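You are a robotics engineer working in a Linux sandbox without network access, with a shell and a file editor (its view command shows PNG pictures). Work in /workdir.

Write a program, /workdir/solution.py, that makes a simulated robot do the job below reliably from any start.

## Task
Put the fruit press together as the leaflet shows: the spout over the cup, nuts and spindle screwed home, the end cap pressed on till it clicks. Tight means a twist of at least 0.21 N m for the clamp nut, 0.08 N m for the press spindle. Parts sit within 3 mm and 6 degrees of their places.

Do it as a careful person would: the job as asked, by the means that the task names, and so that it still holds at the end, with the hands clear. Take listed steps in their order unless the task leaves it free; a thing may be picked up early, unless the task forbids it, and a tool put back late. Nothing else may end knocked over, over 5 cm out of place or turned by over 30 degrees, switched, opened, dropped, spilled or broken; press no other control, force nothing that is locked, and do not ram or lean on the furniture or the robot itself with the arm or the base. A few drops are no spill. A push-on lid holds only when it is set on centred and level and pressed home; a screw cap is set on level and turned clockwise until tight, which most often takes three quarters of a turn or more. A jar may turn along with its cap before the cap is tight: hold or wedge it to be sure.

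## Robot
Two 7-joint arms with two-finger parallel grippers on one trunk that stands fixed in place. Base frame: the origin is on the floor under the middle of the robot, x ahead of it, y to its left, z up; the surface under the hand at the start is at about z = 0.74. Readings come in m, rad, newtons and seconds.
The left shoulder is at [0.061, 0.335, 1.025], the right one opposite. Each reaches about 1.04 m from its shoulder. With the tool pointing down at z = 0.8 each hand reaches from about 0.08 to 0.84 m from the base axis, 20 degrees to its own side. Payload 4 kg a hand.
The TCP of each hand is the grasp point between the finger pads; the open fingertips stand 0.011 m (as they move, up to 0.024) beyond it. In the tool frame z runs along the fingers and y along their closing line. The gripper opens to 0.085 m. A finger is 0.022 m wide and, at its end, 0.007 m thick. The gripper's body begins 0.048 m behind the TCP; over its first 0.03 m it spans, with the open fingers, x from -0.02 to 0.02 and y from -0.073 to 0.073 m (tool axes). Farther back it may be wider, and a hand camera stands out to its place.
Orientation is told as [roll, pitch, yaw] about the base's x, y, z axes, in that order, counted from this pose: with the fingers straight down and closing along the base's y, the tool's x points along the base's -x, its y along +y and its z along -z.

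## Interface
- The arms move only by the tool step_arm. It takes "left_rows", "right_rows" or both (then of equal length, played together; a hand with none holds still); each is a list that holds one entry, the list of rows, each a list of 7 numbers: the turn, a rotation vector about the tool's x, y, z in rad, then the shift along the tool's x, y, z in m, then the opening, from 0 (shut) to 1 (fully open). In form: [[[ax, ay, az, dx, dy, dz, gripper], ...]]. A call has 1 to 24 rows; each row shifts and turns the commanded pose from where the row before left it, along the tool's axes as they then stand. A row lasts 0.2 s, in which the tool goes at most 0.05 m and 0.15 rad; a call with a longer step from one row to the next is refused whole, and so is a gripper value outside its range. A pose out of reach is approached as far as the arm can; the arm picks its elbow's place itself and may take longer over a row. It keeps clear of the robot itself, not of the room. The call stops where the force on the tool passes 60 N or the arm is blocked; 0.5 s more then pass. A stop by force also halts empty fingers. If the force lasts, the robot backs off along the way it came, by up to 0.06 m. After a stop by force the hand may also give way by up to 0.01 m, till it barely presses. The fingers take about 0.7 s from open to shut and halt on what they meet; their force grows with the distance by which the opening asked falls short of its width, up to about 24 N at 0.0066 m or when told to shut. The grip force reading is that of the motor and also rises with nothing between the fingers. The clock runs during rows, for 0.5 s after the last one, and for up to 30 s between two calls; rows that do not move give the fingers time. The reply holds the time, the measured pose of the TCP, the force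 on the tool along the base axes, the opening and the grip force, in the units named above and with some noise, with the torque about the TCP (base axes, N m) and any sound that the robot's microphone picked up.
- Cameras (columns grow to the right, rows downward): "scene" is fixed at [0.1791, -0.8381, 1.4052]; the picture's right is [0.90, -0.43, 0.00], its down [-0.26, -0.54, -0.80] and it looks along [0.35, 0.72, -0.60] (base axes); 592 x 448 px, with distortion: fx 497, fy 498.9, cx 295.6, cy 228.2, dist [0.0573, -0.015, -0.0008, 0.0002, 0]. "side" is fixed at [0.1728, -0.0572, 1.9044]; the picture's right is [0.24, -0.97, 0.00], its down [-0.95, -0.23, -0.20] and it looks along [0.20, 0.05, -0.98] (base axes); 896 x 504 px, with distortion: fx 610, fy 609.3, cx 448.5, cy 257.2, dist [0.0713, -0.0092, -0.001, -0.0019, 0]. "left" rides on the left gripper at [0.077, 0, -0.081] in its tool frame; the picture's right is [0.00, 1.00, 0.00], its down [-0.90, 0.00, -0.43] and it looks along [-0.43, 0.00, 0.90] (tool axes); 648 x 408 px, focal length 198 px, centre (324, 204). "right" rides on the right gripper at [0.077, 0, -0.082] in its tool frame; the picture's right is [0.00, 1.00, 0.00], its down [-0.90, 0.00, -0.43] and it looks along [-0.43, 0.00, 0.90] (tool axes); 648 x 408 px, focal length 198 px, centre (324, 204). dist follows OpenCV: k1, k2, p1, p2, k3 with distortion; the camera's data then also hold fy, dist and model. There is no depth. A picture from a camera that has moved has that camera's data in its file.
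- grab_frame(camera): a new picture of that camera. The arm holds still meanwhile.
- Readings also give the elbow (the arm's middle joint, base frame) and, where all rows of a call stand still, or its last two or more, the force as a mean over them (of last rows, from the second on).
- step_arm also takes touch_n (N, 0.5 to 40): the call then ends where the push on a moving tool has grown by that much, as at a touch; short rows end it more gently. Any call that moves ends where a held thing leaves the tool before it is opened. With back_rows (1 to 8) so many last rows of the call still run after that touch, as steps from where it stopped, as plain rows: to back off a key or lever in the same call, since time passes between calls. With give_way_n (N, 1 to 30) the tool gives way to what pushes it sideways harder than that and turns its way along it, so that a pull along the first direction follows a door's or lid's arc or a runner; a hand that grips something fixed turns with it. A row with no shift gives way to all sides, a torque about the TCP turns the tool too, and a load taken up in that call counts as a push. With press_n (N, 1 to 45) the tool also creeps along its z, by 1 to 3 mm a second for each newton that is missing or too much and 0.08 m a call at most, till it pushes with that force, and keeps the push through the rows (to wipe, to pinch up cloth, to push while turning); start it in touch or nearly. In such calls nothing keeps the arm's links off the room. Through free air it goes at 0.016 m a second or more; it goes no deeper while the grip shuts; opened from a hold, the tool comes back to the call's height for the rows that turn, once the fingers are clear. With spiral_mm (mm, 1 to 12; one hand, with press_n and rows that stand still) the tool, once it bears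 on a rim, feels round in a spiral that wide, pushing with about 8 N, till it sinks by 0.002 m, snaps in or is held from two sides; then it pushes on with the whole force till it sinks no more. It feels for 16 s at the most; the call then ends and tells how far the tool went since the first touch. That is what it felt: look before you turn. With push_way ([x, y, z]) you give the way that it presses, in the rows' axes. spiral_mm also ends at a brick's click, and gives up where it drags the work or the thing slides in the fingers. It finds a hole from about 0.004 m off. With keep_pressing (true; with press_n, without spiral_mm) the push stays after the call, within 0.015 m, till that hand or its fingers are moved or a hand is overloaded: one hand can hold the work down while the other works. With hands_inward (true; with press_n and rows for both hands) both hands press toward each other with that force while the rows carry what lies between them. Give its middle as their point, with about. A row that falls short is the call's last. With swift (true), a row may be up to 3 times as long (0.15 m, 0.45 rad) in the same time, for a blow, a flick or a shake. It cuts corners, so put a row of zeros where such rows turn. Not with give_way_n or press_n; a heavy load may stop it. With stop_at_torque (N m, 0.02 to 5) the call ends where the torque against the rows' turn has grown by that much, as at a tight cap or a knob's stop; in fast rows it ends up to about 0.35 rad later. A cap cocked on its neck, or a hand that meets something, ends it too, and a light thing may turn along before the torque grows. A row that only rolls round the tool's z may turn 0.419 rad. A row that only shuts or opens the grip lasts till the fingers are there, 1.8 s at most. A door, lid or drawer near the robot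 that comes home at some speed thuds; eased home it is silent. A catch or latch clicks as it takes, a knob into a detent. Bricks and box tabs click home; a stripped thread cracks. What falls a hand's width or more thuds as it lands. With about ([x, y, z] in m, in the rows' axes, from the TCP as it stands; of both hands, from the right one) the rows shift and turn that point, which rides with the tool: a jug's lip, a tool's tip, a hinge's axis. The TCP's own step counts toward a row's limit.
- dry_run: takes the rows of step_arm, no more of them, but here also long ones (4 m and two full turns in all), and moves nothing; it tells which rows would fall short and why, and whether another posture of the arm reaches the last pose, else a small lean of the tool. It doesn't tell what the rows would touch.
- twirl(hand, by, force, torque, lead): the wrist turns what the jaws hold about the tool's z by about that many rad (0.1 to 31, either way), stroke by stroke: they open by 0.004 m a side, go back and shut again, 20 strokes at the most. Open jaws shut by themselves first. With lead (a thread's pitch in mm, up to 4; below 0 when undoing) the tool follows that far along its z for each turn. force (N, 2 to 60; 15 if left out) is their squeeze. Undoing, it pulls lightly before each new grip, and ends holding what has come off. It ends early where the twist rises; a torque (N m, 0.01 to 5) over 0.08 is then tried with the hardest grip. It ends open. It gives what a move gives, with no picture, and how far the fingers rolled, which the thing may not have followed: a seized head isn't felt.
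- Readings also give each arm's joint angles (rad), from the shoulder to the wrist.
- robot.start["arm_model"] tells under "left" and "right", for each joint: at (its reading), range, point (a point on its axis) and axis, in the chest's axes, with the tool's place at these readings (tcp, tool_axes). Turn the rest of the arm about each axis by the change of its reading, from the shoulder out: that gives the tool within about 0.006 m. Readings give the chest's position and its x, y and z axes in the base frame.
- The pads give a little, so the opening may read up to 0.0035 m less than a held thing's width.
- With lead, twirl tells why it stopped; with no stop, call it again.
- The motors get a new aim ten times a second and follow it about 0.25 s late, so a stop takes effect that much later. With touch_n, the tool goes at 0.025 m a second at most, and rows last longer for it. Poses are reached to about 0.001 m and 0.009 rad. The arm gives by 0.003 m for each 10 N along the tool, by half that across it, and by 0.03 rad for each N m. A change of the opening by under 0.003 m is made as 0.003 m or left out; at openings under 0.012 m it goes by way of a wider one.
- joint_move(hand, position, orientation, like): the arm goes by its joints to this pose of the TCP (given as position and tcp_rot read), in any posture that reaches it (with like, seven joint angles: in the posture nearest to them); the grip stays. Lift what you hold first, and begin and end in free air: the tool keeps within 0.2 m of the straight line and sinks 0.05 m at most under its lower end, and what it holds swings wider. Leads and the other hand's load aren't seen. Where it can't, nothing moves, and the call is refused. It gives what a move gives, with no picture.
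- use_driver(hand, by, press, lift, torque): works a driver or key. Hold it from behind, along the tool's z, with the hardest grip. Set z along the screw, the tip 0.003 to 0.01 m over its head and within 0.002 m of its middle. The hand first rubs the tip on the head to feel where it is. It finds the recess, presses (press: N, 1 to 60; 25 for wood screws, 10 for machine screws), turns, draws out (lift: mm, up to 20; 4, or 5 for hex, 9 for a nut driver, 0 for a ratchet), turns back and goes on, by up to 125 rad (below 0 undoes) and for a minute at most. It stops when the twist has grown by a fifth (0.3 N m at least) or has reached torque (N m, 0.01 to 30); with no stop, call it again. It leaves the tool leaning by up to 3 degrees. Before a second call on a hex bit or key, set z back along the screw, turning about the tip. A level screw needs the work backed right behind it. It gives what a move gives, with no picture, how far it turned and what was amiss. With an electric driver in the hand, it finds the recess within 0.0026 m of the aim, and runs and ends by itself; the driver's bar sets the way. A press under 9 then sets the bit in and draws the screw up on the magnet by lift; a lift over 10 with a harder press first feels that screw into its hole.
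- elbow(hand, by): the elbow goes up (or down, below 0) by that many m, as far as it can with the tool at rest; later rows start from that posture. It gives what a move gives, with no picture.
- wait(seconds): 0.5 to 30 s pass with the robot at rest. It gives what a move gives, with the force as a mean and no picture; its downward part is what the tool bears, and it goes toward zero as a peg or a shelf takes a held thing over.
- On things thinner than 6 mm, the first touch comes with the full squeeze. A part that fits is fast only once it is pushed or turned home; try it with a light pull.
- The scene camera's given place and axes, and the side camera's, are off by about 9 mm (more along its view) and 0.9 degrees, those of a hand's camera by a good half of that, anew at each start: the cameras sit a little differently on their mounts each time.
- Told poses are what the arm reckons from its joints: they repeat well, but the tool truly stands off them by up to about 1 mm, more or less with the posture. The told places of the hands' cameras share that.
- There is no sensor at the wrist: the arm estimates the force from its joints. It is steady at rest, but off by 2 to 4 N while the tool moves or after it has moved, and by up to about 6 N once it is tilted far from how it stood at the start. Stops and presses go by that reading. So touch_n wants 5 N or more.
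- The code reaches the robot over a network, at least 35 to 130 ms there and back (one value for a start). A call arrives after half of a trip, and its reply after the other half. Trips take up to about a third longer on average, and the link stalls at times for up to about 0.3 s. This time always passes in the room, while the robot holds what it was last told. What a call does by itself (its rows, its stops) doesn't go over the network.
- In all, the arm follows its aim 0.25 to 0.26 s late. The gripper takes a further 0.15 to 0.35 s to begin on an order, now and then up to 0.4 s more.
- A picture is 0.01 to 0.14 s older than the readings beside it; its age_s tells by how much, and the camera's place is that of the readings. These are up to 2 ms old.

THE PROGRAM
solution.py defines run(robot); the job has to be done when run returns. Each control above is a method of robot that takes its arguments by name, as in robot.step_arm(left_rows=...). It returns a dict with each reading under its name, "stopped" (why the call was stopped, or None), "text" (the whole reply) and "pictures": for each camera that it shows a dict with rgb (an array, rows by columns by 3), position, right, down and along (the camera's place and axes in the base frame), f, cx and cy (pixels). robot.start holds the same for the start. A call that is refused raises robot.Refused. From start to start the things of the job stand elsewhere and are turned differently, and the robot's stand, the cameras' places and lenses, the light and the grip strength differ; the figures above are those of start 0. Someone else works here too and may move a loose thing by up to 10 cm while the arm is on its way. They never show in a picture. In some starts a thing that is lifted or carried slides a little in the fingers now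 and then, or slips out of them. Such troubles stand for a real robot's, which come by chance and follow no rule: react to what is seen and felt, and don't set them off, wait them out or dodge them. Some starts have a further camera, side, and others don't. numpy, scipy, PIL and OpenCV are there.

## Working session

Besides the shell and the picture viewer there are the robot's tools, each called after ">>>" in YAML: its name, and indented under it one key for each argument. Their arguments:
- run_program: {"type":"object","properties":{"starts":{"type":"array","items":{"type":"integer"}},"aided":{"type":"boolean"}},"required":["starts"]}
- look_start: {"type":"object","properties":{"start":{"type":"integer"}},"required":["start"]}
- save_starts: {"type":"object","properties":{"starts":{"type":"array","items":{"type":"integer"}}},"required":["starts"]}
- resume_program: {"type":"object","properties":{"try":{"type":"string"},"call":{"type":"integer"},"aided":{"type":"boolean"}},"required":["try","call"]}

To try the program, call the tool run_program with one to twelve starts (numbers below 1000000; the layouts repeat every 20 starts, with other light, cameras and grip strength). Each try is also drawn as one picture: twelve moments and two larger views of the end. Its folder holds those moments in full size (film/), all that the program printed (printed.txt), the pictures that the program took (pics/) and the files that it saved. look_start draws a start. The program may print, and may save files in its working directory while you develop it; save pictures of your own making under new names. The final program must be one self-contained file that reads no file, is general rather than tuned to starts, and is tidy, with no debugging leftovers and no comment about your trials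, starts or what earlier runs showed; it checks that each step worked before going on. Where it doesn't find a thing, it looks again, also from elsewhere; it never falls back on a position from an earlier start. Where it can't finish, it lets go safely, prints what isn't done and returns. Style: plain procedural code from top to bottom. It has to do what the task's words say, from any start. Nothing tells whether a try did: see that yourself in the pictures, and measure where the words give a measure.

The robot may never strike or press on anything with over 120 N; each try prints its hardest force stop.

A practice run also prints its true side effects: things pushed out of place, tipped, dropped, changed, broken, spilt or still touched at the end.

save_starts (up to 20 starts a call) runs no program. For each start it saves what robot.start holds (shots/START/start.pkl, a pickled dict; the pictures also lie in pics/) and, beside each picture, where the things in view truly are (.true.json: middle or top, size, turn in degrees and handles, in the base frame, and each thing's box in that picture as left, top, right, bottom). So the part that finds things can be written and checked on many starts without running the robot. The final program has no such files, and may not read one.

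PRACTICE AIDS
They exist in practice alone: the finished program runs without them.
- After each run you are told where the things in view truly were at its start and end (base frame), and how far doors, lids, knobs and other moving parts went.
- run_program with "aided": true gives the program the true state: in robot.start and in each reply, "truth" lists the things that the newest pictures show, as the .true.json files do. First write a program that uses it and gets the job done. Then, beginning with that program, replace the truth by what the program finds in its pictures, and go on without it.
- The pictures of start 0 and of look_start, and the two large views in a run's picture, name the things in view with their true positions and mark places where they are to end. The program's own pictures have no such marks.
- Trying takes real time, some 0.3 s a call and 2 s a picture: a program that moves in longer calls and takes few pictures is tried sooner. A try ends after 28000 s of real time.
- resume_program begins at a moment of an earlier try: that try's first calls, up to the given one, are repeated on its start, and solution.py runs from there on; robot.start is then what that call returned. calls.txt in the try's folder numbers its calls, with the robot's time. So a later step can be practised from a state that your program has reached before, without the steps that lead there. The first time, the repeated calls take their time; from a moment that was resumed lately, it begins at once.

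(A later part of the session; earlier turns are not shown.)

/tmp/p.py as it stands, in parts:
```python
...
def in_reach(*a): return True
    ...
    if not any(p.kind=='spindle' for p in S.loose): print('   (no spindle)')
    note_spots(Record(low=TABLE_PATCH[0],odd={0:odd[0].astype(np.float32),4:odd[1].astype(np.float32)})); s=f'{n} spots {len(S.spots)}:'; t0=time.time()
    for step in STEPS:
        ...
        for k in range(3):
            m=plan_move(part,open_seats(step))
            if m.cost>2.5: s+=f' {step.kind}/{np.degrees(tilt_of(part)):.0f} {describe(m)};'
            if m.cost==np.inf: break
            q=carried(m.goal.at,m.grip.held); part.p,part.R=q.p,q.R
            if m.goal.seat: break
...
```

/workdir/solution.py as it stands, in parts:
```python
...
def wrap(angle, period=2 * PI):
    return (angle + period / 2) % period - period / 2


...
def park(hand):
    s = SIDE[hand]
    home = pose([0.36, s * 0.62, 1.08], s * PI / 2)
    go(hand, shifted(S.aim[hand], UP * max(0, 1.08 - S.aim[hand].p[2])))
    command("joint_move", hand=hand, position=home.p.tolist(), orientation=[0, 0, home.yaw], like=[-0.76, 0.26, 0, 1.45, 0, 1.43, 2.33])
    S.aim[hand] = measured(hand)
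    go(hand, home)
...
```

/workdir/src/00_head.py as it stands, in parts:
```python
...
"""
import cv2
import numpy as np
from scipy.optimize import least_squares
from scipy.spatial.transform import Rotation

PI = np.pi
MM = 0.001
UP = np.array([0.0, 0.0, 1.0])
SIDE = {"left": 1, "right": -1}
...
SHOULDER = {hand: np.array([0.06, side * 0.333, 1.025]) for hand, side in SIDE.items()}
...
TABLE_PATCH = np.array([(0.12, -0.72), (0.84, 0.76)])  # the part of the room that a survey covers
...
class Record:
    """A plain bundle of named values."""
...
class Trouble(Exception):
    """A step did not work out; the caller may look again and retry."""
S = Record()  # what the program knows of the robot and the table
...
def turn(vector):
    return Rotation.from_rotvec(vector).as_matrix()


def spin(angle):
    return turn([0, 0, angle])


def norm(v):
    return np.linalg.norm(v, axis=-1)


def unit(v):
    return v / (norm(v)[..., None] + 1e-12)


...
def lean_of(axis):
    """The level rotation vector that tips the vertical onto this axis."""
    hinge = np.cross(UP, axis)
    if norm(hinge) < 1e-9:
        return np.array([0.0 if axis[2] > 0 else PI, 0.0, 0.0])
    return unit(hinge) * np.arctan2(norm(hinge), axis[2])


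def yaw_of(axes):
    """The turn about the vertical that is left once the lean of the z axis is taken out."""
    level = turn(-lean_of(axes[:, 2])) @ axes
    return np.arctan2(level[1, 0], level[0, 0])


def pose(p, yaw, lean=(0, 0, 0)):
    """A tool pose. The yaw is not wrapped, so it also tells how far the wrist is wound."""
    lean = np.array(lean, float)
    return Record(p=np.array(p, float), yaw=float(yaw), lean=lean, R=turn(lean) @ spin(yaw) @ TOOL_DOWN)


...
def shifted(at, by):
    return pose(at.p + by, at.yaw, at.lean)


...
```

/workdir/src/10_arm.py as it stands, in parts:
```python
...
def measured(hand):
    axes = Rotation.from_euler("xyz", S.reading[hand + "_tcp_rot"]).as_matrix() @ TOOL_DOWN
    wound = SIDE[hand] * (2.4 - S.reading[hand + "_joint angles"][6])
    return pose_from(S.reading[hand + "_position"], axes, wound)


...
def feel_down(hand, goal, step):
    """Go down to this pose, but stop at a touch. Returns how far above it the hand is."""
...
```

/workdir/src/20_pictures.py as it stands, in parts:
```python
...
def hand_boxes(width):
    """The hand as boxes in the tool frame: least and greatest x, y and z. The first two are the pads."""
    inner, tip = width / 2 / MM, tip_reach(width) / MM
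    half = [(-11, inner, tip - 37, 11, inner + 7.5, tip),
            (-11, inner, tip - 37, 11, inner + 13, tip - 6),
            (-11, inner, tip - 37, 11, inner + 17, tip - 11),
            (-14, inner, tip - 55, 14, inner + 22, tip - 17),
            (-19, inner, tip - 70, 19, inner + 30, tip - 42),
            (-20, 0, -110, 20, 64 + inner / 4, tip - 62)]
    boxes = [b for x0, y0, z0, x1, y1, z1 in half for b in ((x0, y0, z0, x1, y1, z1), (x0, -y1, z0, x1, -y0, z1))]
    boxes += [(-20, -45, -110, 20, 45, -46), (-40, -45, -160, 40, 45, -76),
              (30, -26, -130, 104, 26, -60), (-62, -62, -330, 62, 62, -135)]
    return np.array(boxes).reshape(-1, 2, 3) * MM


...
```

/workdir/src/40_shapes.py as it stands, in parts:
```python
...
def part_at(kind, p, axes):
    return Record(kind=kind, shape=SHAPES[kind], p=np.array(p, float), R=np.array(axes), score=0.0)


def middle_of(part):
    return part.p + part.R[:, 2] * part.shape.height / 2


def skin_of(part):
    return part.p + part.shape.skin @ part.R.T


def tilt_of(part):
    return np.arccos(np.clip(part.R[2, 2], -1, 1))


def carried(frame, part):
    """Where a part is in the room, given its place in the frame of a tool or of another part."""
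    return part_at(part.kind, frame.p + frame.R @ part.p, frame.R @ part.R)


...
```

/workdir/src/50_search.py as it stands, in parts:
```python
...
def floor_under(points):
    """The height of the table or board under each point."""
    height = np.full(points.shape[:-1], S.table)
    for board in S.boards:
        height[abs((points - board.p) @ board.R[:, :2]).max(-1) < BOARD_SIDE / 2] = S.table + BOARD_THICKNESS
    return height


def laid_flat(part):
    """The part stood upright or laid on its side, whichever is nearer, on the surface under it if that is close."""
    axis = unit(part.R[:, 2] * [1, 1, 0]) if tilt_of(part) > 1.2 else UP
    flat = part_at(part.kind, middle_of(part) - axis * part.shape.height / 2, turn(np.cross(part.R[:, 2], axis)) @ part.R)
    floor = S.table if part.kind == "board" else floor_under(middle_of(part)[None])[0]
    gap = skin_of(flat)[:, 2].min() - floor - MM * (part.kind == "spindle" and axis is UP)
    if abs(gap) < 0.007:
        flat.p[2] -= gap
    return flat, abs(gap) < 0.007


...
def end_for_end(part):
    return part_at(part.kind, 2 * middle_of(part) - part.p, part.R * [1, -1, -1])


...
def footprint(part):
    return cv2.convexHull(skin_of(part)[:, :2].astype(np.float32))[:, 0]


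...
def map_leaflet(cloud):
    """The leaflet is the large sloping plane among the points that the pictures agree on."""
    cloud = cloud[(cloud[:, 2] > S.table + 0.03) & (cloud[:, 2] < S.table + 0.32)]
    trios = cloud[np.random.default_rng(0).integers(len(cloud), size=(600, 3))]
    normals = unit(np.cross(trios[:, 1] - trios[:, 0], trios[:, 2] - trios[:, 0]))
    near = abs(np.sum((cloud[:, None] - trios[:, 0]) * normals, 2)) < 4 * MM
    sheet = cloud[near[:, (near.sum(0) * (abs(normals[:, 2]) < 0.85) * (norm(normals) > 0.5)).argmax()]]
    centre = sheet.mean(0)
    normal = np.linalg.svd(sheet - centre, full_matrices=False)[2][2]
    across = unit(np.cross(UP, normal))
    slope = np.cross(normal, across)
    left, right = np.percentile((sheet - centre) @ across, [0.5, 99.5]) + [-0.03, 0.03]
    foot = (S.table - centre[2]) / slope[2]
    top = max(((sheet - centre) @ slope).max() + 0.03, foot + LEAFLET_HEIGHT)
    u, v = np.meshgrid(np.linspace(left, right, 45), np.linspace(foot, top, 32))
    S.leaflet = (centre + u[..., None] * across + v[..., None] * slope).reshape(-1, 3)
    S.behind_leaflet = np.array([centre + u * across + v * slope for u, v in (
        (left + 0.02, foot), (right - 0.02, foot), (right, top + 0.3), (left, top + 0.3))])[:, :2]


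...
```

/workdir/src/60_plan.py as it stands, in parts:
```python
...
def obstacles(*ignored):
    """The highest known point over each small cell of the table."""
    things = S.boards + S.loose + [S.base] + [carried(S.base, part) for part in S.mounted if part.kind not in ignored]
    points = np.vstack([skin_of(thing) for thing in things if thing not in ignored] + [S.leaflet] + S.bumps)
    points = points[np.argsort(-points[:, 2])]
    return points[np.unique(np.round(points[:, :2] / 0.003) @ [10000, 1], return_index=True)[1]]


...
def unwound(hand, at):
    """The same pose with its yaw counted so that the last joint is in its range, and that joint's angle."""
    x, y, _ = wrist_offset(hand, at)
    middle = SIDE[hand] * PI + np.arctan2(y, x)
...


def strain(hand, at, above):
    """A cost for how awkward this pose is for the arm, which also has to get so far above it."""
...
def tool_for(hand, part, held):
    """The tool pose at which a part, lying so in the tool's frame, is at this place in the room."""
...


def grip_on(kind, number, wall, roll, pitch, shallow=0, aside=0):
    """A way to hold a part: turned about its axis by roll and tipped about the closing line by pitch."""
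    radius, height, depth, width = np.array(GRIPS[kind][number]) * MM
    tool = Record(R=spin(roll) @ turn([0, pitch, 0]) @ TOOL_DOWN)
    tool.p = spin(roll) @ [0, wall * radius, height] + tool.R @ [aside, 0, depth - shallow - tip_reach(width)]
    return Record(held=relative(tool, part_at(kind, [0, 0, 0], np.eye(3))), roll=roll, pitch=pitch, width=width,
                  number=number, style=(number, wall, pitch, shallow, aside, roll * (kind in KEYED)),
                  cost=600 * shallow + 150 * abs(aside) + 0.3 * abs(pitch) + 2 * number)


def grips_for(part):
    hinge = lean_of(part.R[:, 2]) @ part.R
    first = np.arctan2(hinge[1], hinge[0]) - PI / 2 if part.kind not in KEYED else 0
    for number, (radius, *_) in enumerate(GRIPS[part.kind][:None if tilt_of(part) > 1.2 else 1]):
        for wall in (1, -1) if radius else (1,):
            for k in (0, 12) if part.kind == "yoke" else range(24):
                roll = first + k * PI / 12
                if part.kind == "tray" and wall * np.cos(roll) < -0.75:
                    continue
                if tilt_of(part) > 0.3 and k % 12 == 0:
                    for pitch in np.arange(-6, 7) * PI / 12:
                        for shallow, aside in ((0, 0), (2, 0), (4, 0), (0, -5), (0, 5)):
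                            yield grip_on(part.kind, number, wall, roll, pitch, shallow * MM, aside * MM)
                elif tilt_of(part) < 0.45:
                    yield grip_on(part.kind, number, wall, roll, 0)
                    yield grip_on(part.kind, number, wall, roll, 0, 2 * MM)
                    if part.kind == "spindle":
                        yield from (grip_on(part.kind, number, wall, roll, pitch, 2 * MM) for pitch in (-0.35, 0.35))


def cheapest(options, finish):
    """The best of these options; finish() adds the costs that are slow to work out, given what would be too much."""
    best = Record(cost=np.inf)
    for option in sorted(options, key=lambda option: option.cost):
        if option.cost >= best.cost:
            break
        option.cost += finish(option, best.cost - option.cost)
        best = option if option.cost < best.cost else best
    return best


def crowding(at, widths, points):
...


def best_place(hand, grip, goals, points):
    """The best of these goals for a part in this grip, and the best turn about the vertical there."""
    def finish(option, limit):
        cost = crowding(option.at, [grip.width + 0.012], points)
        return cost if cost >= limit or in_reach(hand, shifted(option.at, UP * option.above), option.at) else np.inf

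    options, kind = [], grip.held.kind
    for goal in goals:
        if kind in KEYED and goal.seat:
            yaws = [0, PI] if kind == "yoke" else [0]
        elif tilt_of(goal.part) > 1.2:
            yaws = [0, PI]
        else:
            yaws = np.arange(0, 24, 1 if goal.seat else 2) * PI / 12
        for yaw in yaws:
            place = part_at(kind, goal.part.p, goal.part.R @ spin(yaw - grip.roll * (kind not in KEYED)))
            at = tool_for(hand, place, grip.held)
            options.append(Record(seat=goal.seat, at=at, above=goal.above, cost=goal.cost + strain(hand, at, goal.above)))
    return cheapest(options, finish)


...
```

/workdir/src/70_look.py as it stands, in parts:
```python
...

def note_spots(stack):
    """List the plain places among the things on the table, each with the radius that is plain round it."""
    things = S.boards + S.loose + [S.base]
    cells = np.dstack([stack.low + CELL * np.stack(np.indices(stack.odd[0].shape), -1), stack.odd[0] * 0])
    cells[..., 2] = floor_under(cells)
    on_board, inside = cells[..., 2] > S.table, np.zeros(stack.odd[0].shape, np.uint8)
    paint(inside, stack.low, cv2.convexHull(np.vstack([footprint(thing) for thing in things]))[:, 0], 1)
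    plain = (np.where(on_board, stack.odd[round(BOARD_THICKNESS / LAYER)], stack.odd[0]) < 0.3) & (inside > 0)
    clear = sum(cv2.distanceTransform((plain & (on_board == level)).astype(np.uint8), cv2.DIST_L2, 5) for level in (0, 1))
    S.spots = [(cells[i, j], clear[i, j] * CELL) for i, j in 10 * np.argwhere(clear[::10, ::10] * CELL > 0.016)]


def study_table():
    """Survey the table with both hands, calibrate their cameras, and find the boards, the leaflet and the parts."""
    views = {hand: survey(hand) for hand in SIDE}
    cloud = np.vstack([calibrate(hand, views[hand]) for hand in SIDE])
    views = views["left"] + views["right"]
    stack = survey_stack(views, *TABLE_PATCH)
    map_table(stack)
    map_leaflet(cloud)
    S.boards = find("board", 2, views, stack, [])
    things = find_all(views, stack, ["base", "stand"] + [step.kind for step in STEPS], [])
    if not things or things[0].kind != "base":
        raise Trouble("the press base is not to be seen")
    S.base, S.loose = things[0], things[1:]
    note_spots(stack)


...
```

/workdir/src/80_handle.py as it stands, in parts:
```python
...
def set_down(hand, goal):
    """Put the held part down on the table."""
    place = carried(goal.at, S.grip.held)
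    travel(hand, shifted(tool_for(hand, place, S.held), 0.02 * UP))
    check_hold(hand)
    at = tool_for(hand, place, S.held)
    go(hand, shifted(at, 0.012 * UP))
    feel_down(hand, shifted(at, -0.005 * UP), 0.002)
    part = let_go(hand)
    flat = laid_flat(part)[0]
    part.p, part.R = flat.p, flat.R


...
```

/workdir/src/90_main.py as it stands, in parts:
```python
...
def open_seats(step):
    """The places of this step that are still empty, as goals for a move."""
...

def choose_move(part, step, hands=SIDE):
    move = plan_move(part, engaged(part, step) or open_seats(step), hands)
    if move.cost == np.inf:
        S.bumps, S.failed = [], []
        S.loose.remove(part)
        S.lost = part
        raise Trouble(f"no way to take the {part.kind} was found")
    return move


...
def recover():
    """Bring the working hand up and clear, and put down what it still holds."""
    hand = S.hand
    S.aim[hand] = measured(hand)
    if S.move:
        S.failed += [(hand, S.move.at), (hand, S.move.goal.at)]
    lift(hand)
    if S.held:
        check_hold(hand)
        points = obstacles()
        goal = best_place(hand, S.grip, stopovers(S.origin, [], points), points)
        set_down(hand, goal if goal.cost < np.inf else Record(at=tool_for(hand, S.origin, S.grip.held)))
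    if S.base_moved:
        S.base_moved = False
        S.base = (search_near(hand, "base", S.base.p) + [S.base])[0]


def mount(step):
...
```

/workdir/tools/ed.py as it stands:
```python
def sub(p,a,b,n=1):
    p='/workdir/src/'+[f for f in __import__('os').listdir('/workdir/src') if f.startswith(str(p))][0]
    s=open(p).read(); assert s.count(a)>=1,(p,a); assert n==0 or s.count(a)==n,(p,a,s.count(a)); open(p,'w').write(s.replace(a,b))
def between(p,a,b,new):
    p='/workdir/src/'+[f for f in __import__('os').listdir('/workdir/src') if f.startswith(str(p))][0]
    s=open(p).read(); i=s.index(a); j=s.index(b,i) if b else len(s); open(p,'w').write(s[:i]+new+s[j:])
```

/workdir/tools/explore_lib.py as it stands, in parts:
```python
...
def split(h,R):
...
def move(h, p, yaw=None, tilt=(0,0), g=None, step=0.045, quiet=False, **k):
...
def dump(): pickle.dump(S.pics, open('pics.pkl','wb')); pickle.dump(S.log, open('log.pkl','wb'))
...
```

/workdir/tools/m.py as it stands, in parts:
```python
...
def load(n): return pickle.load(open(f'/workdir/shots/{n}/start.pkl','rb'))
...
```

View /workdir/v/a.png

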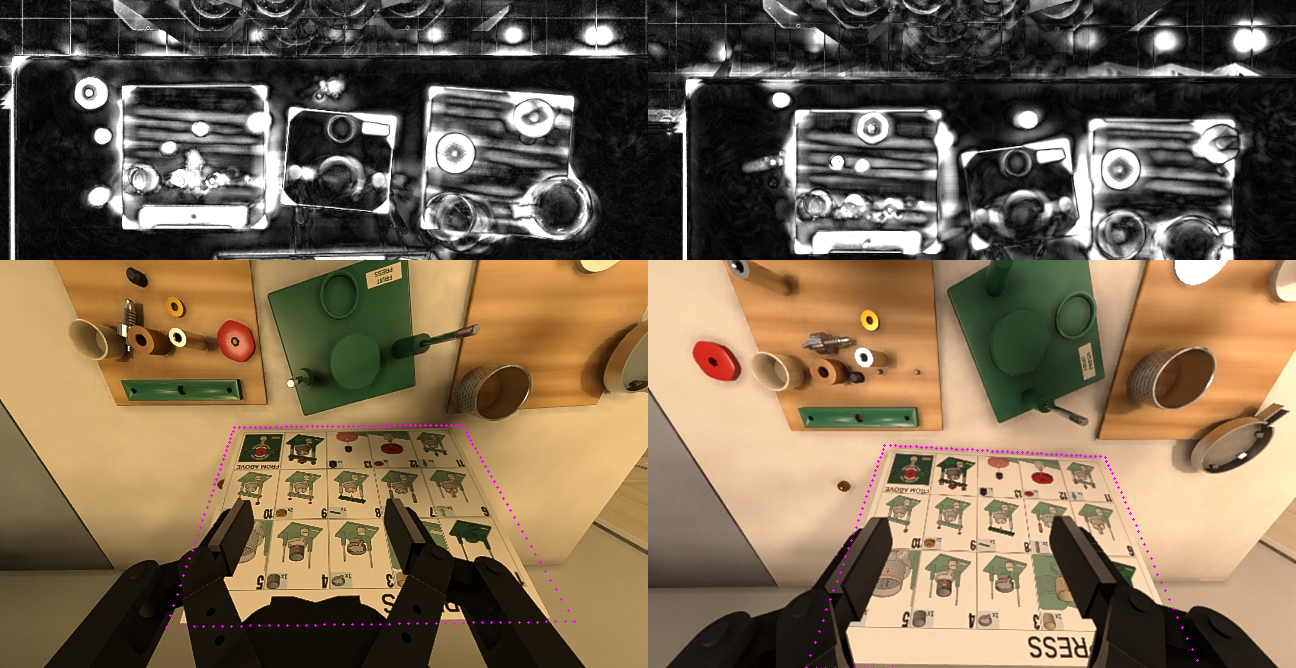

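```bash
cd /workdir; export OMP_NUM_THREADS=1 OPENBLAS_NUM_THREADS=1
python - <<'E'
exec(open('/workdir/tools/ed.py').read())
sub(50,'+ [-0.03, 0.03]','+ [-0.017, 0.017]')
sub(50,'(left + 0.02, foot), (right - 0.02, foot)','(left, foot), (right, foot)')
sub(20,'''(30, -26, -130, 104, 26, -60), (-62, -62, -330, 62, 62, -135)]''','''(30, -26, -130, 104, 26, -60),
              (-52, -30, -370, 52, 30, -135), (-30, -52, -370, 30, 52, -135)]''')
sub(20,'''(-40, -45, -160, 40, 45, -76),
              (30''','''(-40, -45, -160, 40, 45, -76), (30''')
between(70,'def note_spots','def study_table','')
sub(70,'    note_spots(stack)\n','')
between(60,'def grips_for','def cheapest','''def grips_for(part):
    """All grips worth weighing. A part that leans far is taken with the closing line level."""
    hinge, tilt = lean_of(part.R[:, 2]) @ part.R, tilt_of(part)
    first = 0 if part.kind in KEYED else np.arctan2(hinge[1], hinge[0]) - PI / 2
    rolls = np.arange(0, 24, 12 if part.kind == "yoke" or tilt > 0.45 else 1) * PI / 12
    for number, (radius, *_) in enumerate(GRIPS[part.kind][:None if tilt > 1.2 else 1]):
        for wall, roll in itertools.product((1, -1) if radius else (1,), rolls):
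            if part.kind == "tray" and wall * np.cos(roll) < -0.75:
                continue
            if tilt > 0.3 and abs(np.sin(roll)) < 0.01:
                ways = itertools.product(np.arange(-6, 7) * PI / 12, (0, 2, 4), (0, -5, 5))
            elif part.kind == "yoke":
                ways = itertools.product((0, -0.3, 0.3), (0, 4), (0, -25, 25))
            else:
                ways = [(0, 0, 0), (0, 2, 0), (0, 6, 0)] + [(pitch, shallow, 0) for pitch in (-0.3, 0.3) for shallow in (0, 3)]
            for pitch, shallow, aside in ways:
                if shallow < GRIPS[part.kind][number][2]:
                    yield grip_on(part.kind, number, wall, first + roll, pitch, shallow * MM, aside * MM)


''')
sub(60,'cost=600 * shallow + 150 * abs(aside) + 0.3 * abs(pitch) + 2 * number','cost=4 * shallow / depth + (abs(aside) / 0.006) ** 0.5 + abs(pitch) + 3 * number')
sub(0,'import cv2\n','import itertools\n\nimport cv2\n')
between(60,'def best_place',None,'''def placings(goal, grip):
    """The ways in which a part in this grip may be turned at this goal. A flat part may be set down tipped."""
    part, kind = goal.part, goal.part.kind
    if kind in KEYED and goal.seat:
        return [part_at(kind, part.p, part.R @ spin(yaw)) for yaw in ((0, PI) if kind == "yoke" else (0,))]
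    flat = part.shape.height < part.shape.radius and abs(grip.pitch) > 0.2 and kind not in KEYED
    tipped = turn([0, -np.clip(grip.pitch, -0.85, 0.85) * flat, 0]) @ spin(-grip.roll * (kind not in KEYED))
    rise = UP * flat * -(part.shape.skin @ tipped[2]).min()
    stride = 12 if tilt_of(part) > 1.2 else 1 if goal.seat else 2
    return [part_at(kind, part.p + rise, part.R @ spin(k * PI / 12) @ tipped) for k in range(0, 24, stride)]


def best_place(hand, grip, goals, points):
    """The best of these goals for a part in this grip, and the tool's pose there."""
    def finish(option, limit):
        cost = crowding(option.at, [grip.width + 0.012], points)
        return cost if cost >= limit or in_reach(hand, shifted(option.at, UP * option.above), option.at) else np.inf

    options = []
    for goal in goals:
        for at in (tool_for(hand, place, grip.held) for place in placings(goal, grip)):
            options.append(Record(seat=goal.seat, at=at, above=goal.above, cost=goal.cost + strain(hand, at, goal.above)))
    return cheapest(options, finish)


def free_spots(radius, points):
    """Well spread level places among the things on the table, each with the room that it leaves round this radius."""
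    hull = cv2.convexHull(np.vstack([footprint(thing) for thing in S.boards + [S.base]]))
    rims = [board.p + board.shape.points * MM @ board.R.T for board in S.boards]
    taken = cKDTree(np.vstack(rims + [points[points[:, 2] > floor_under(points) + 0.003]])[:, :2])
    spots = np.mgrid[[slice(low, high, 0.015) for low, high in TABLE_PATCH.T]].reshape(2, -1).T
    rooms = np.minimum(taken.query(spots)[0], [cv2.pointPolygonTest(hull, spot, True) for spot in spots]) - radius
    chosen = []
    for n in np.argsort(-np.minimum(rooms, 0.04), kind="stable")[:np.sum(rooms > 0.008)]:
        if all(norm(spots[n] - spot[:2]) > 0.05 for _, spot in chosen):
            chosen.append((min(rooms[n], 0.04), np.append(spots[n], floor_under(np.append(spots[n], 0)[None]))))
    return chosen


def stopovers(part, giver, takers, points):
    """Goals on the table where one hand can leave the part for another: upright, or else lying a handier way."""
    def ease(hand, spot):
        at = pose(spot + 0.05 * UP, 0)
        return strain(hand, pose(at.p, -unwound(hand, at)[1]), 0.06)

    upright, lying = [], []
    for room, spot in free_spots(max(part.shape.radius, part.shape.height / 2), points):
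        taker = min(takers, key=lambda hand: ease(hand, spot))
        cost = 8 + 60 * (0.04 - room) + 3 * norm(spot - part.p) + ease(giver, spot) + ease(taker, spot)
        if part.kind != "spindle":
            upright.append(Record(part=part_at(part.kind, spot, np.eye(3)), seat=None, above=0.04, cost=cost))
        if tilt_of(part) > 1.2:
            axis = spin(-SIDE[taker] * 0.9) @ unit((SHOULDER[taker] - spot) * [1, 1, 0])
            axes = np.stack([-UP, np.cross(UP, axis), axis], 1)
            place = part_at(part.kind, spot - axis * part.shape.height / 2 + UP * part.shape.radius, axes)
            lying.append(Record(part=place, seat=None, above=0.04, cost=cost + 12))
    return [goal for goals in (upright, lying) for goal in sorted(goals, key=lambda goal: goal.cost)[:6]]


def plan_move(part, seats):
    """Choose the hand, the grip and the goal for this part: one of the seats, or else a stopover on the table."""
    def finish(move, limit):
        grip, hand = move.grip, move.hand
        crowd, move.opening = min((crowding(move.at, [grip.width, grip.width + extra], around) + (0.021 - extra) * 100,
                                   grip.width + extra) for extra in (0.021, 0.011))
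        if crowd >= limit:
            return np.inf
        if (hand, grip.style) not in places:
            slanted = part.kind == "spindle" or (part.kind in ("sleeve", "yoke") and tilt_of(part) < 0.1)
            direct = grip.number == 0 and (grip.pitch == 0 or slanted)
            places[hand, grip.style] = best_place(hand, grip, seats + spots[hand] if direct else spots[hand], there)
        move.goal = places[hand, grip.style]
        if crowd + move.goal.cost >= limit or not in_reach(hand, shifted(move.at, UP * 0.06), move.at):
            return np.inf
        return crowd + move.goal.cost

    around, there, plain = obstacles(part), obstacles(part, "basket"), grip_on(part.kind, 0, 1, 0, 0)
    takers = [hand for hand in SIDE if best_place(hand, plain, seats, there).cost < np.inf]
    spots, places, moves = {hand: stopovers(part, hand, takers or SIDE, around) for hand in SIDE}, {}, []
    for way in (part, end_for_end(part)) if part.kind in ("sleeve", "washer") else (part,):
        for grip in grips_for(way) if tilt_of(way) < 2 else ():
            if (way.R @ grip.held.R.T)[2, 2] < -0.6:
                for hand in SIDE:
                    at = tool_for(hand, way, grip.held)
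                    moves.append(Record(hand=hand, part=way, grip=grip, at=at, cost=grip.cost + strain(hand, at, 0.06)))
    return cheapest(moves, finish)
''')
sub(0,'from scipy.spatial.transform','from scipy.spatial import cKDTree\nfrom scipy.spatial.transform')
sub(90,'def choose_move(part, step, hands=SIDE):','def choose_move(part, step):')
sub(90,'open_seats(step), hands)','open_seats(step))')
sub(90,'stopovers(S.origin, [], points)','stopovers(S.origin, hand, [hand], points)')
sub(80,'''    feel_down(hand, shifted(at, -0.005 * UP), 0.002)
''','''    if feel_down(hand, shifted(at, -0.005 * UP), 0.002) > 0.012:
        S.bumps.append(skin_of(carried(measured(hand), S.held)))
        raise Trouble(f"there is no room to set the {S.held.kind} down")
''')
s=open('/tmp/p.py').read()
s=s.replace("    note_spots(Record(low=TABLE_PATCH[0],odd={0:odd[0].astype(np.float32),4:odd[1].astype(np.float32)})); s=f'{n} spots {len(S.spots)}:'; t0=time.time()","    map_leaflet(pickle.load(open(f'v/cal_{n}.pkl','rb'))[1]); s=f'{n}:'; t0=time.time()")
s=s.replace("q=carried(m.goal.at,m.grip.held);","q=laid_flat(carried(m.goal.at,m.grip.held))[0];")
open('/tmp/p.py','w').write(s)
sub(50,'''turn(np.cross(part.R[:, 2], axis)) @ part.R)''','''turn(lean_of(axis)) @ spin(yaw_of(part.R)))''')
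E
(timeout 550 python /tmp/p.py 0 1 2 3 4 5 6 7 8 9 > /tmp/o1 2>&1 & timeout 550 python /tmp/p.py 10 11 12 13 14 15 16 17 18 19 > /tmp/o2 2>&1; wait); cat /tmp/o1 /tmp/o2
```

```text
0: washer/54 l RELAY[ 0.42 -0.22  0.78] c12.5 lean9/0 st0,-45,2,0 o21; nut/0 r c3.9 lean0/0 st0,0,6,0 o21; 18s
1: washer/36 r RELAY[ 0.38 -0.4   0.78] c13.9 lean9/0 st0,-45,0,-5 o21; nut/0 r RELAY[ 0.39 -0.4   0.78] c10.0 lean17/17 st0,-17,0,0 o21; 15s
   (no spindle)
2: 12s
3: spindle/90 r RELAY[ 0.43 -0.2   0.78] c25.4 lean0/0 st1,90,0,0 o21; spindle/90 r c10.3 lean30/60 st0,60,0,5 o21; 43s
4: spindle/90 l RELAY[ 0.4  -0.22  0.78] c28.5 lean0/0 st1,90,0,-5 o11; spindle/90 r c11.8 lean45/45 st0,45,0,0 o21; 26s
5: yoke/0 r c4.5 lean17/17 st0,17,0,25 o21; washer/53 l c5.4 lean53/0 st0,0,0,0 o21; spindle/90 r c15.6 lean15/75 st0,75,0,5 o11; wheel/19 r RELAY[ 0.48 -0.14  0.77] c9.3 lean19/0 st0,0,0,0 o21; 36s
   (no spindle)
6: washer/47 NONE; nut/45 l c3.9 lean45/0 st0,0,0,0 o21; cap/0 l c3.8 lean0/0 st0,0,0,0 o21; 20s
   (no spindle)
7: 13s
8: 13s
9: nut/0 l c3.2 lean0/0 st0,0,6,0 o21; spindle/90 r RELAY[ 0.46 -0.14  0.78] c35.6 lean30/30 st2,60,2,5 o11; spindle/90 r c10.3 lean30/60 st0,60,0,5 o21; 48s
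10: yoke/0 r c2.8 lean0/0 st0,0,0,-25 o21; 12s
11: spindle/89 r RELAY[ 0.34 -0.16  0.78] c29.7 lean1/0 st1,90,0,-5 o21; spindle/90 r c10.3 lean30/60 st0,60,0,5 o21; 43s
12: spindle/90 l c10.6 lean30/60 st0,60,0,5 o21; wheel/0 r RELAY[ 0.39 -0.17  0.78] c12.7 lean17/0 st0,-17,3,0 o21; 30s
13: nut/32 r c3.5 lean32/0 st0,0,0,0 o21; spindle/90 l RELAY[ 0.51 -0.09  0.78] c29.9 lean15/15 st2,-75,0,0 o21; spindle/90 l c10.3 lean30/60 st0,-60,0,-5 o21; 44s
   (no spindle)
14: yoke/0 r c3.5 lean0/0 st0,0,0,-25 o21; wheel/0 r RELAY[ 0.48 -0.17  0.77] c8.7 lean0/0 st0,0,0,0 o21; cap/0 r RELAY[ 0.46 -0.15  0.78] c8.3 lean0/0 st0,0,0,0 o21; 20s
15: sleeve/90 r RELAY[ 0.5  -0.18  0.8 ] c18.2 lean45/45 st0,-45,0,5 o21; 24s
16: 13s
17: spindle/90 l c10.2 lean45/45 st0,45,0,0 o21; 34s
   (no spindle)
18: 11s
19: yoke/0 NONE; washer/0 r RELAY[ 0.54 -0.06  0.78] c8.4 lean0/0 st0,0,0,0 o21; washer/0 r RELAY[ 0.54 -0.06  0.78] c8.8 lean0/0 st0,0,0,0 o21; nut/0 l c4.1 lean0/0 st0,0,6,0 o21; 27s
```

```bash
cd /workdir; export OMP_NUM_THREADS=1 OPENBLAS_NUM_THREADS=1
python - <<'E'
exec(open('/workdir/tools/ed.py').read())
sub(20,'(-52, -30, -370, 52, 30, -135), (-30, -52, -370, 30, 52, -135)','(-49, -30, -370, 49, 30, -140), (-30, -49, -370, 30, 49, -140)')
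sub(60,'(0, 2, 4), (0, -5, 5))','(0, 2, 4), (0, -4, 4, -7, 7))')
sub(60,'''        cost = crowding(option.at, [grip.width + 0.012], points)
''','''        cost = crowding(option.at, [grip.width + 0.012], points)
        if not option.seat and room_at(skin_of(carried(option.at, grip.held))[::9], points).min() < 0.006:
            return np.inf
''')
between(60,'def free_spots','def stopovers','''def room_at(spots, points):
    """How far each spot is from any thing, from a board's edge and from the rim of the table's known part."""
    hull = cv2.convexHull(np.vstack([footprint(thing) for thing in S.boards + [S.base]]))
    rims = [board.p + board.shape.points * MM @ board.R.T for board in S.boards]
    taken = cKDTree(np.vstack(rims + [points[points[:, 2] > floor_under(points) + 0.003]])[:, :2])
    return np.minimum(taken.query(spots[:, :2])[0], [cv2.pointPolygonTest(hull, spot, True) for spot in spots[:, :2]])


def free_spots(radius, points):
    """Well spread level places among the things on the table, each with the room that it leaves round this radius."""
    spots = np.mgrid[[slice(low, high, 0.015) for low, high in TABLE_PATCH.T] + [slice(0, 1)]].reshape(3, -1).T
    spots[:, 2] = floor_under(spots)
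    rooms, chosen = np.minimum(room_at(spots, points) - radius, 0.04), []
    for n in np.argsort(-rooms, kind="stable")[:np.sum(rooms > min(0.008, 0.04 - radius))]:
        if all(norm(spots[n] - spot) > 0.05 for _, spot in chosen):
            chosen.append((rooms[n], spots[n]))
    return chosen


''')
E
(timeout 550 python /tmp/p.py 6 0 1 > /tmp/o1 2>&1 & timeout 550 python /tmp/p.py 19 14 5 > /tmp/o2 2>&1; wait); cat /tmp/o1 /tmp/o2
```

```text
   (no spindle)
6: washer/47 l RELAY[ 0.5  -0.11  0.78] c14.0 lean2/0 st0,-45,2,7 o21; nut/45 l c3.9 lean45/0 st0,0,0,0 o21; cap/0 l c3.8 lean0/0 st0,0,0,0 o21; 34s
0: washer/54 l RELAY[ 0.42 -0.22  0.78] c12.5 lean9/0 st0,-45,2,0 o21; nut/0 r c3.9 lean0/0 st0,0,6,0 o21; 19s
1: washer/36 r RELAY[ 0.38 -0.4   0.78] c12.1 lean9/0 st0,-45,0,-7 o21; nut/0 r RELAY[ 0.39 -0.4   0.78] c10.0 lean17/17 st0,-17,0,0 o21; 15s
19: yoke/0 r RELAY[ 0.57 -0.07  0.78] c15.2 lean0/0 st0,0,0,0 o21; washer/0 r RELAY[ 0.54 -0.06  0.78] c8.4 lean0/0 st0,0,0,0 o21; washer/0 r RELAY[ 0.54 -0.06  0.78] c8.8 lean0/0 st0,0,0,0 o21; nut/0 l c4.1 lean0/0 st0,0,6,0 o21; 29s
   (no spindle)
14: yoke/0 r c3.5 lean0/0 st0,0,0,-25 o21; wheel/0 r RELAY[ 0.48 -0.17  0.77] c8.7 lean0/0 st0,0,0,0 o21; cap/0 r RELAY[ 0.46 -0.15  0.78] c8.3 lean0/0 st0,0,0,0 o21; 21s
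5: yoke/0 r c4.5 lean17/17 st0,17,0,25 o21; washer/53 l c5.4 lean53/0 st0,0,0,0 o21; spindle/90 r c15.5 lean30/60 st0,60,4,4 o11; wheel/19 r RELAY[ 0.48 -0.14  0.77] c9.3 lean19/0 st0,0,0,0 o21; 51s
```

```bash
cd /workdir; df -h . | tail -1; ls runs/013_start1 runs/013_start1/pics | head -20; head -5 runs/013_start1/calls.txt | cut -c1-200
cat > tools/dev.py <<'E'


# ---- development hooks
import pickle as _pk, time as _tm, traceback as _tb
np.set_printoptions(suppress=True, precision=1, linewidth=200)
_views, _file, _truth, _t0 = [], open('log.txt', 'w'), [], _tm.time()
_NAMES = {'press base':'base','juice cup':'cup','juice tray':'tray','press basket':'basket','strainer disc':'strainer','plunger':'plunger','yoke bar':'yoke','hand wheel':'wheel','spacer sleeve':'sleeve','thick washer':'washer','press spindle':'spindle','end cap':'cap','clamp nut':'nut'}
def _say(*a): print(f"[{S.reading['t']:.0f}|{len(_views) - 1}]", *a, file=_file, flush=True)
_print = print
def print(*a, **k):
    _print(*a, **k) if k or not a[0].endswith('in place') else None
    if not k: _say('##', *a)
def _plain(x):
    if isinstance(x, Record): return {'__rec': {k: _plain(v) for k, v in vars(x).items() if k not in ('shape', 'robot', 'reading', 'move')}}
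    if isinstance(x, dict): return {k: _plain(v) for k, v in x.items()}
    if isinstance(x, (list, tuple)): return type(x)(_plain(v) for v in x)
    return x.copy() if isinstance(x, np.ndarray) else x
def _rich(x):
    if isinstance(x, dict) and '__rec' in x:
        r = Record(**{k: _rich(v) for k, v in x['__rec'].items()})
        if hasattr(r, 'kind') and hasattr(r, 'R'): r.shape = SHAPES[r.kind]
        return r
    if isinstance(x, dict): return {k: _rich(v) for k, v in x.items()}
    if isinstance(x, (list, tuple)): return type(x)(_rich(v) for v in x)
    return x
def _vs(part):
    c = [t for t in _truth if _NAMES.get(t['name']) == part.kind]
    s = f"{part.kind}@{part.p * 1e3} tilt {np.degrees(tilt_of(part)):.0f} s{part.score:.2f}"
    if not c: return s
    mid = lambda t: np.array(t['centre']) + spin(np.radians(t['yaw'])) @ [0, {'base': 0.03, 'tray': 0.014}.get(part.kind, 0), 0]
    t = min(c, key=lambda t: norm(mid(t) - middle_of(part)))
    return s + f" err{(middle_of(part) - mid(t)) * 1e3} T{t['tilt']}" + (f" dyaw{np.degrees(wrap(yaw_of(part.R) - np.radians(t['yaw']), PI)):.1f}" if part.kind in KEYED else '')
def _wrap(name, after=None, before=None):
    f = globals()[name]
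    def g(*a, **k):
        if before: before(*a, **k)
        r = f(*a, **k)
        if after: after(r, *a, **k)
        return r
    globals()[name] = g
def _cmd(r, name, **a):
    if name == 'grab_frame':
        _truth[:] = r.get('truth', []); h = a['camera']; pic = dict(r['pictures'][h]); pic['rgb'] = cv2.imencode('.png', pic['rgb'])[1]
        _views.append(dict(hand=h, picture=pic, position=r[h + '_position'], width=r[h + '_gripper_width'], t=r['t'], truth=list(_truth), tag=[f.name for f in _tb.extract_stack() if f.name in ('survey', 'take', 'check_seat', 'line_up', 'set_down', 'search_near', 'recover', 'attempt', 'screw_home')][-1:],
                           state=_plain({k: getattr(S, k) for k in ('base', 'mounted', 'held', 'loose', 'boards', 'seat')})))
    elif name == 'twirl' or 'press_n' in a or r.get('heard') or (r['stopped'] and 'as much as was asked' not in r['stopped']):
        h = a.get('hand') or ('left' if 'left_rows' in a else 'right')
        extra = [l[:230] for l in r['text'].split('\n') if not l.startswith(('left_', 'right_', 'chest', 't:')) and 'joints allow' not in l]
        _say('  ', name, {k: v for k, v in a.items() if k in ('press_n', 'spiral_mm', 'by')}, np.array(r[h + '_position']) * 1e3, 'F', r[h + '_ft_force'], 'Tz', r[h + '_torque'][2], 'w', r[h + '_gripper_width'], extra)
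_wrap('command', _cmd)
def _move(m, part, step):
    g = m.grip; _say('plan', _vs(part), m.hand, 'seat' if m.goal.seat else f'RELAY {m.goal.at.p * 1e3}', f"c{m.cost:.1f} lean{np.degrees(norm(m.at.lean)):.0f}/{np.degrees(norm(m.goal.at.lean)):.0f} yaw{np.degrees(m.at.yaw):.0f}/{np.degrees(m.goal.at.yaw):.0f} st{g.number},{np.degrees(g.pitch):.0f},{g.style[3]*1e3:.0f},{g.style[4]*1e3:.0f} o{(m.opening-g.width)*1e3:.0f}")
_wrap('choose_move', _move)
_wrap('track', lambda r, part, views, *a: _say('  track', _vs(part), f'last {fit(part, views[-1:], [0.1, 0.1, 0, 0, 0, 0], 1.5 * MM).score:.2f}'))
_wrap('track_press', lambda r, views: _say('  press', _vs(S.base)))
_wrap('track_held', lambda r, view: _say('  held', r, _vs(carried(view, S.held)), 'off', (S.held.p - S.grip.held.p) * 1e3, f'w{view.width * 1e3:.1f}'))
_wrap('feel_down', lambda r, hand, goal, step: _say(f'  feel left {r * 1e3:.1f}', 'xy', (measured(hand).p - goal.p)[:2] * 1e3, 'F', S.reading[hand + '_ft_force'], 'stop' if S.reading['stopped'] else ''))
_wrap('check_seat', lambda r, hand, part, step, seat: _say('  seat', r, _vs(part), 'miss', (part.p - carried(S.base, seat).p) * 1e3))
_wrap('find', lambda r, kind, *a: _say('  find', kind, [_vs(p) for p in r]) if S.base else None)
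def _state(step):
    _pk.dump(_plain(S), open(f"state_{S.reading['t']:.1f}.pkl", 'wb')); _say(f"== attempt {step.kind} t={S.reading['t']:.2f} real {_tm.time() - _t0:.0f}")
_wrap('attempt', None, _state)
_run = run
def run(robot):
    try:
        if _RESUME:
            vars(S).update(vars(_rich(_pk.load(open(_RESUME, 'rb'))))); S.robot, S.reading, S.move = robot, robot.start, None
            build()
        else:
            _run(robot)
    except Exception:
        _say(_tb.format_exc()); _print(_tb.format_exc()[-600:])
    _say('end'); _pk.dump(_views, open('views.pkl', 'wb'))
_RESUME = None
E
python - <<'E'
exec(open('/workdir/tools/ed.py').read())
between(90,'def run(robot)',None,'''def build():
    for step in STEPS[len(S.mounted):]:
        if not mount(step):
            break
        print(f"{step.kind}: in place")
    for hand in (S.hand, *SIDE):
        park(hand)
    if len(S.mounted) < len(STEPS):
        print("Not done:", ", ".join(step.kind for step in STEPS[len(S.mounted):]))


def run(robot):
    S.robot, S.reading, S.table = robot, robot.start, 0.74
    S.aim = {hand: measured(hand) for hand in SIDE}
    S.jaw = {hand: 0.085 for hand in SIDE}
    S.seat = {hand: np.zeros(6) for hand in SIDE}
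    S.boards, S.loose, S.mounted, S.bumps, S.failed = [], [], [], [], []
    S.base = S.held = S.lost = S.move = None
    S.base_moved, S.hand = False, "right"
    study_table()
    build()
''')
E
cat > tools/b.sh <<'E'
#!/bin/bash
# b.sh [state file]: dev build
cd /workdir; cat src/*.py tools/dev.py > solution.py
[ -n "$1" ] && echo "_RESUME = '/workdir/runs/$1'" >> solution.py
python -m pyflakes solution.py 2>/dev/null | head; python -c "import ast;ast.parse(open('solution.py').read())"
E
chmod +x tools/b.sh; tools/b.sh
```

```text
/dev/vda        252G  2.6G   79G   4% /
runs/013_start1:
calls.txt
film
film.png
pics
printed.txt
solution.py
views.pkl

runs/013_start1/pics:
170_right.json
170_right.png
172_right.json
172_right.png
175_right.json
175_right.png
181_right.json
181_right.png
183_right.json
183_right.png
1 1.0 s step_arm
2 5.3 s joint_move
3 6.3 s step_arm
4 7.6 s step_arm
5 22.6 s joint_move
```

>>> run_program:
  starts: [1,8]
  aided: true

```text
start 1: the program ran to its end; ended at 26 s after 8 calls; force stops 0; side effects: none; picture: runs/014_start1/film.png
truly, at the start (base frame, m): press base middle [0.483, -0.027, 0.837], turned -2.0 degrees; juice cup middle [0.485, -0.442, 0.768], turned -14.0 degrees; juice tray middle [0.596, 0.308, 0.764], turned 73.0 degrees; press basket middle [0.557, 0.153, 0.777], turned -160.0 degrees; strainer disc middle [0.326, 0.136, 0.76], turned 92.0 degrees; plunger middle [0.351, 0.291, 0.785], turned 52.0 degrees; yoke bar middle [0.579, -0.393, 0.758], turned 88.0 degrees; hand wheel middle [0.46, -0.558, 0.746], turned -143.0 degrees; spacer sleeve middle [0.478, -0.242, 0.78], turned 178.0 degrees; thick washer middle [0.316, -0.433, 0.749], turned 29.0 degrees; spacer sleeve middle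 [0.501, -0.302, 0.78], turned -156.0 degrees; thick washer middle [0.454, -0.301, 0.754], turned 110.0 degrees; press spindle middle [0.501, -0.352, 0.787], turned 92.0 degrees; end cap middle [0.402, -0.33, 0.759], turned -163.0 degrees; clamp nut middle [0.576, -0.214, 0.759], turned -68.0 degrees; clamp nut middle [0.28, -0.359, 0.749], turned -97.0 degrees
truly, at the end (base frame, m): press base middle [0.483, -0.027, 0.837], turned -2.0 degrees; juice cup middle [0.485, -0.442, 0.768], turned -14.0 degrees; juice tray middle [0.596, 0.308, 0.764], turned 73.0 degrees; press basket middle [0.557, 0.153, 0.777], turned -160.0 degrees; strainer disc middle [0.326, 0.136, 0.76], turned 92.0 degrees; plunger middle [0.351, 0.291, 0.785], turned 52.0 degrees; yoke bar middle [0.579, -0.393, 0.758], turned 88.0 degrees; hand wheel middle [0.46, -0.558, 0.746], turned -143.0 degrees; spacer sleeve middle [0.478, -0.242, 0.78], turned 178.0 degrees; thick washer middle [0.316, -0.433, 0.749], turned 29.0 degrees; spacer sleeve middle [0.501, -0.302, 0.78], turned -156.0 degrees; thick washer middle [0.454, -0.301, 0.754], turned 110.0 degrees; press spindle middle [0.501, -0.352, 0.787], turned 92.0 degrees; end cap middle [0.402, -0.33, 0.759], turned -163.0 degrees; clamp nut middle [0.576, -0.214, 0.759], turned -68.0 degrees; clamp nut middle [0.28, -0.359, 0.749], turned -97.0 degrees
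][hand]
              ~~~~~~~^^^^^^^^^^^^^^^^^^^^^^^^^^^
  File "solution.py", line 1634, in g
    if after: after(r, *a, **k)
              ~~~~~^^^^^^^^^^^^
  File "solution.py", line 1640, in _cmd
    _views.append(dict(hand=h, picture=pic, position=r[h + '_position'], width=r[h + '_gripper_width'], t=r['t'], truth=list(_truth), tag=[f.name for f in _tb.extract_stack() if f.name in ('survey', 'take', 'check_seat', 'line_up', 'set_down', 'search_near', 'recover', 'attempt', 'screw_home')][-1:],
                                                     ~^^^^^^^^^^^^^^^^^
KeyError: 'left_position'

start 8: the program ran to its end; ended at 14 s after 8 calls; force stops 0; side effects: none; picture: runs/014_start8/film.png
truly, at the start (base frame, m): press base middle [0.458, 0.091, 0.837], turned -87.0 degrees; juice cup middle [0.488, -0.292, 0.768], turned 90.0 degrees; juice tray middle [0.547, 0.442, 0.764], turned -20.0 degrees; press basket middle [0.566, 0.268, 0.776], turned 102.0 degrees; strainer disc middle [0.356, 0.343, 0.76], turned -176.0 degrees; plunger middle [0.38, 0.477, 0.785], turned -88.0 degrees; yoke bar middle [0.56, -0.19, 0.758], turned -90.0 degrees; hand wheel middle [0.315, -0.259, 0.756], turned 46.0 degrees; spacer sleeve middle [0.305, -0.013, 0.77], turned -75.0 degrees; thick washer middle [0.468, -0.398, 0.744], turned -12.0 degrees; spacer sleeve middle [0.441, -0.216, 0.78], turned 0.0 degrees; thick washer middle [0.462, -0.139, 0.754], turned 162.0 degrees; press spindle middle [0.488, -0.215, 0.787], turned 90.0 degrees; end cap middle [0.506, -0.154, 0.759], turned 99.0 degrees; clamp nut middle [0.389, -0.108, 0.759], turned -166.0 degrees; clamp nut middle [0.316, 0.05, 0.749], turned -114.0 degrees
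truly, at the end (base frame, m): press base middle [0.458, 0.091, 0.837], turned -87.0 degrees; juice cup middle [0.488, -0.292, 0.768], turned 90.0 degrees; juice tray middle [0.547, 0.442, 0.764], turned -20.0 degrees; press basket middle [0.566, 0.268, 0.776], turned 102.0 degrees; strainer disc middle [0.356, 0.343, 0.76], turned -176.0 degrees; plunger middle [0.38, 0.477, 0.785], turned -88.0 degrees; yoke bar middle [0.56, -0.19, 0.758], turned -90.0 degrees; hand wheel middle [0.315, -0.259, 0.756], turned 46.0 degrees; spacer sleeve middle [0.305, -0.013, 0.77], turned -75.0 degrees; thick washer middle [0.468, -0.398, 0.744], turned -12.0 degrees; spacer sleeve middle [0.441, -0.216, 0.78], turned 0.0 degrees; thick washer middle [0.462, -0.139, 0.754], turned 162.0 degrees; press spindle middle [0.488, -0.215, 0.787], turned 90.0 degrees; end cap middle [0.506, -0.154, 0.759], turned 99.0 degrees; clamp nut middle [0.389, -0.108, 0.759], turned -166.0 degrees; clamp nut middle [0.316, 0.05, 0.749], turned -114.0 degrees
][hand]
              ~~~~~~~^^^^^^^^^^^^^^^^^^^^^^^^^^^
  File "solution.py", line 1634, in g
    if after: after(r, *a, **k)
              ~~~~~^^^^^^^^^^^^
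  File "solution.py", line 1640, in _cmd
    _views.append(dict(hand=h, picture=pic, position=r[h + '_position'], width=r[h + '_gripper_width'], t=r['t'], truth=list(_truth), tag=[f.name for f in _tb.extract_stack() if f.name in ('survey', 'take', 'check_seat', 'line_up', 'set_down', 'search_near', 'recover', 'attempt', 'screw_home')][-1:],
                                                     ~^^^^^^^^^^^^^^^^^
KeyError: 'left_position'
```

```bash
cd /workdir; sed -i "s/position=r\[h + '_position'\], width=r\[h + '_gripper_width'\], t=r\['t'\]/position=S.reading[h + '_position'], width=jaw_width(h), t=S.reading['t']/" tools/dev.py; tools/b.sh
```

```text
(no output)
```

>>> run_program:
  starts: [1]
  aided: true

```text
start 1: the program ran to its end; ended at 1021 s after 2567 calls; force stops 0; side effects: none; picture: runs/015_start1/film.png
truly, at the start (base frame, m): press base middle [0.483, -0.027, 0.837], turned -2.0 degrees; juice cup middle [0.485, -0.442, 0.768], turned -14.0 degrees; juice tray middle [0.596, 0.308, 0.764], turned 73.0 degrees; press basket middle [0.557, 0.153, 0.777], turned -160.0 degrees; strainer disc middle [0.326, 0.136, 0.76], turned 92.0 degrees; plunger middle [0.351, 0.291, 0.785], turned 52.0 degrees; yoke bar middle [0.579, -0.393, 0.758], turned 88.0 degrees; hand wheel middle [0.46, -0.558, 0.746], turned -143.0 degrees; spacer sleeve middle [0.478, -0.242, 0.78], turned 178.0 degrees; thick washer middle [0.316, -0.433, 0.749], turned 29.0 degrees; spacer sleeve middle [0.501, -0.302, 0.78], turned -156.0 degrees; thick washer middle [0.454, -0.301, 0.754], turned 110.0 degrees; press spindle middle [0.501, -0.352, 0.787], turned 92.0 degrees; end cap middle [0.402, -0.33, 0.759], turned -163.0 degrees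; clamp nut middle [0.576, -0.214, 0.759], turned -68.0 degrees; clamp nut middle [0.28, -0.359, 0.749], turned -97.0 degrees
truly, at the end (base frame, m): press base middle [0.483, -0.027, 0.837], turned -2.0 degrees; juice cup middle [0.481, -0.09, 0.773], turned 44.0 degrees; juice tray middle [0.484, -0.01, 0.802], turned -2.0 degrees; press basket middle [0.485, 0.005, 0.827], turned -176.0 degrees; strainer disc middle [0.485, 0.005, 0.81], turned 75.0 degrees; plunger middle [0.351, 0.291, 0.785], turned 52.0 degrees; yoke bar middle [0.579, -0.393, 0.758], turned 88.0 degrees; hand wheel middle [0.46, -0.558, 0.746], turned -143.0 degrees; spacer sleeve middle [0.478, -0.242, 0.78], turned 178.0 degrees; thick washer middle [0.316, -0.433, 0.749], turned 29.0 degrees; spacer sleeve middle [0.501, -0.302, 0.78], turned -156.0 degrees; thick washer middle [0.454, -0.301, 0.754], turned 110.0 degrees; press spindle middle [0.501, -0.352, 0.787], turned 92.0 degrees; end cap middle [0.402, -0.33, 0.759], turned -163.0 degrees; clamp nut middle [0.576, -0.214, 0.759], turned -68.0 degrees; clamp nut middle [0.28, -0.359, 0.749], turned -97.0 degrees
tray: the left arm fell short of its goal (out of reach)
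tray: the left arm fell short of its goal (out of reach)
strainer: the fingers did not shut on the strainer as they should
strainer: the fingers did not shut on the strainer as they should
strainer: the fingers did not shut on the strainer as they should
strainer: the fingers did not shut on the strainer as they should
strainer: the fingers did not shut on the strainer as they should
strainer: the fingers did not shut on the strainer as they should
strainer: the fingers did not shut on the strainer as they should
strainer: the fingers did not shut on the strainer as they should
strainer: the fingers did not shut on the strainer as they should
strainer: the fingers did not shut on the strainer as they should
strainer: the fingers did not shut on the strainer as they should
Not done: strainer, plunger, sleeve, sleeve, yoke, washer, washer, nut, nut, spindle, wheel, cap
```

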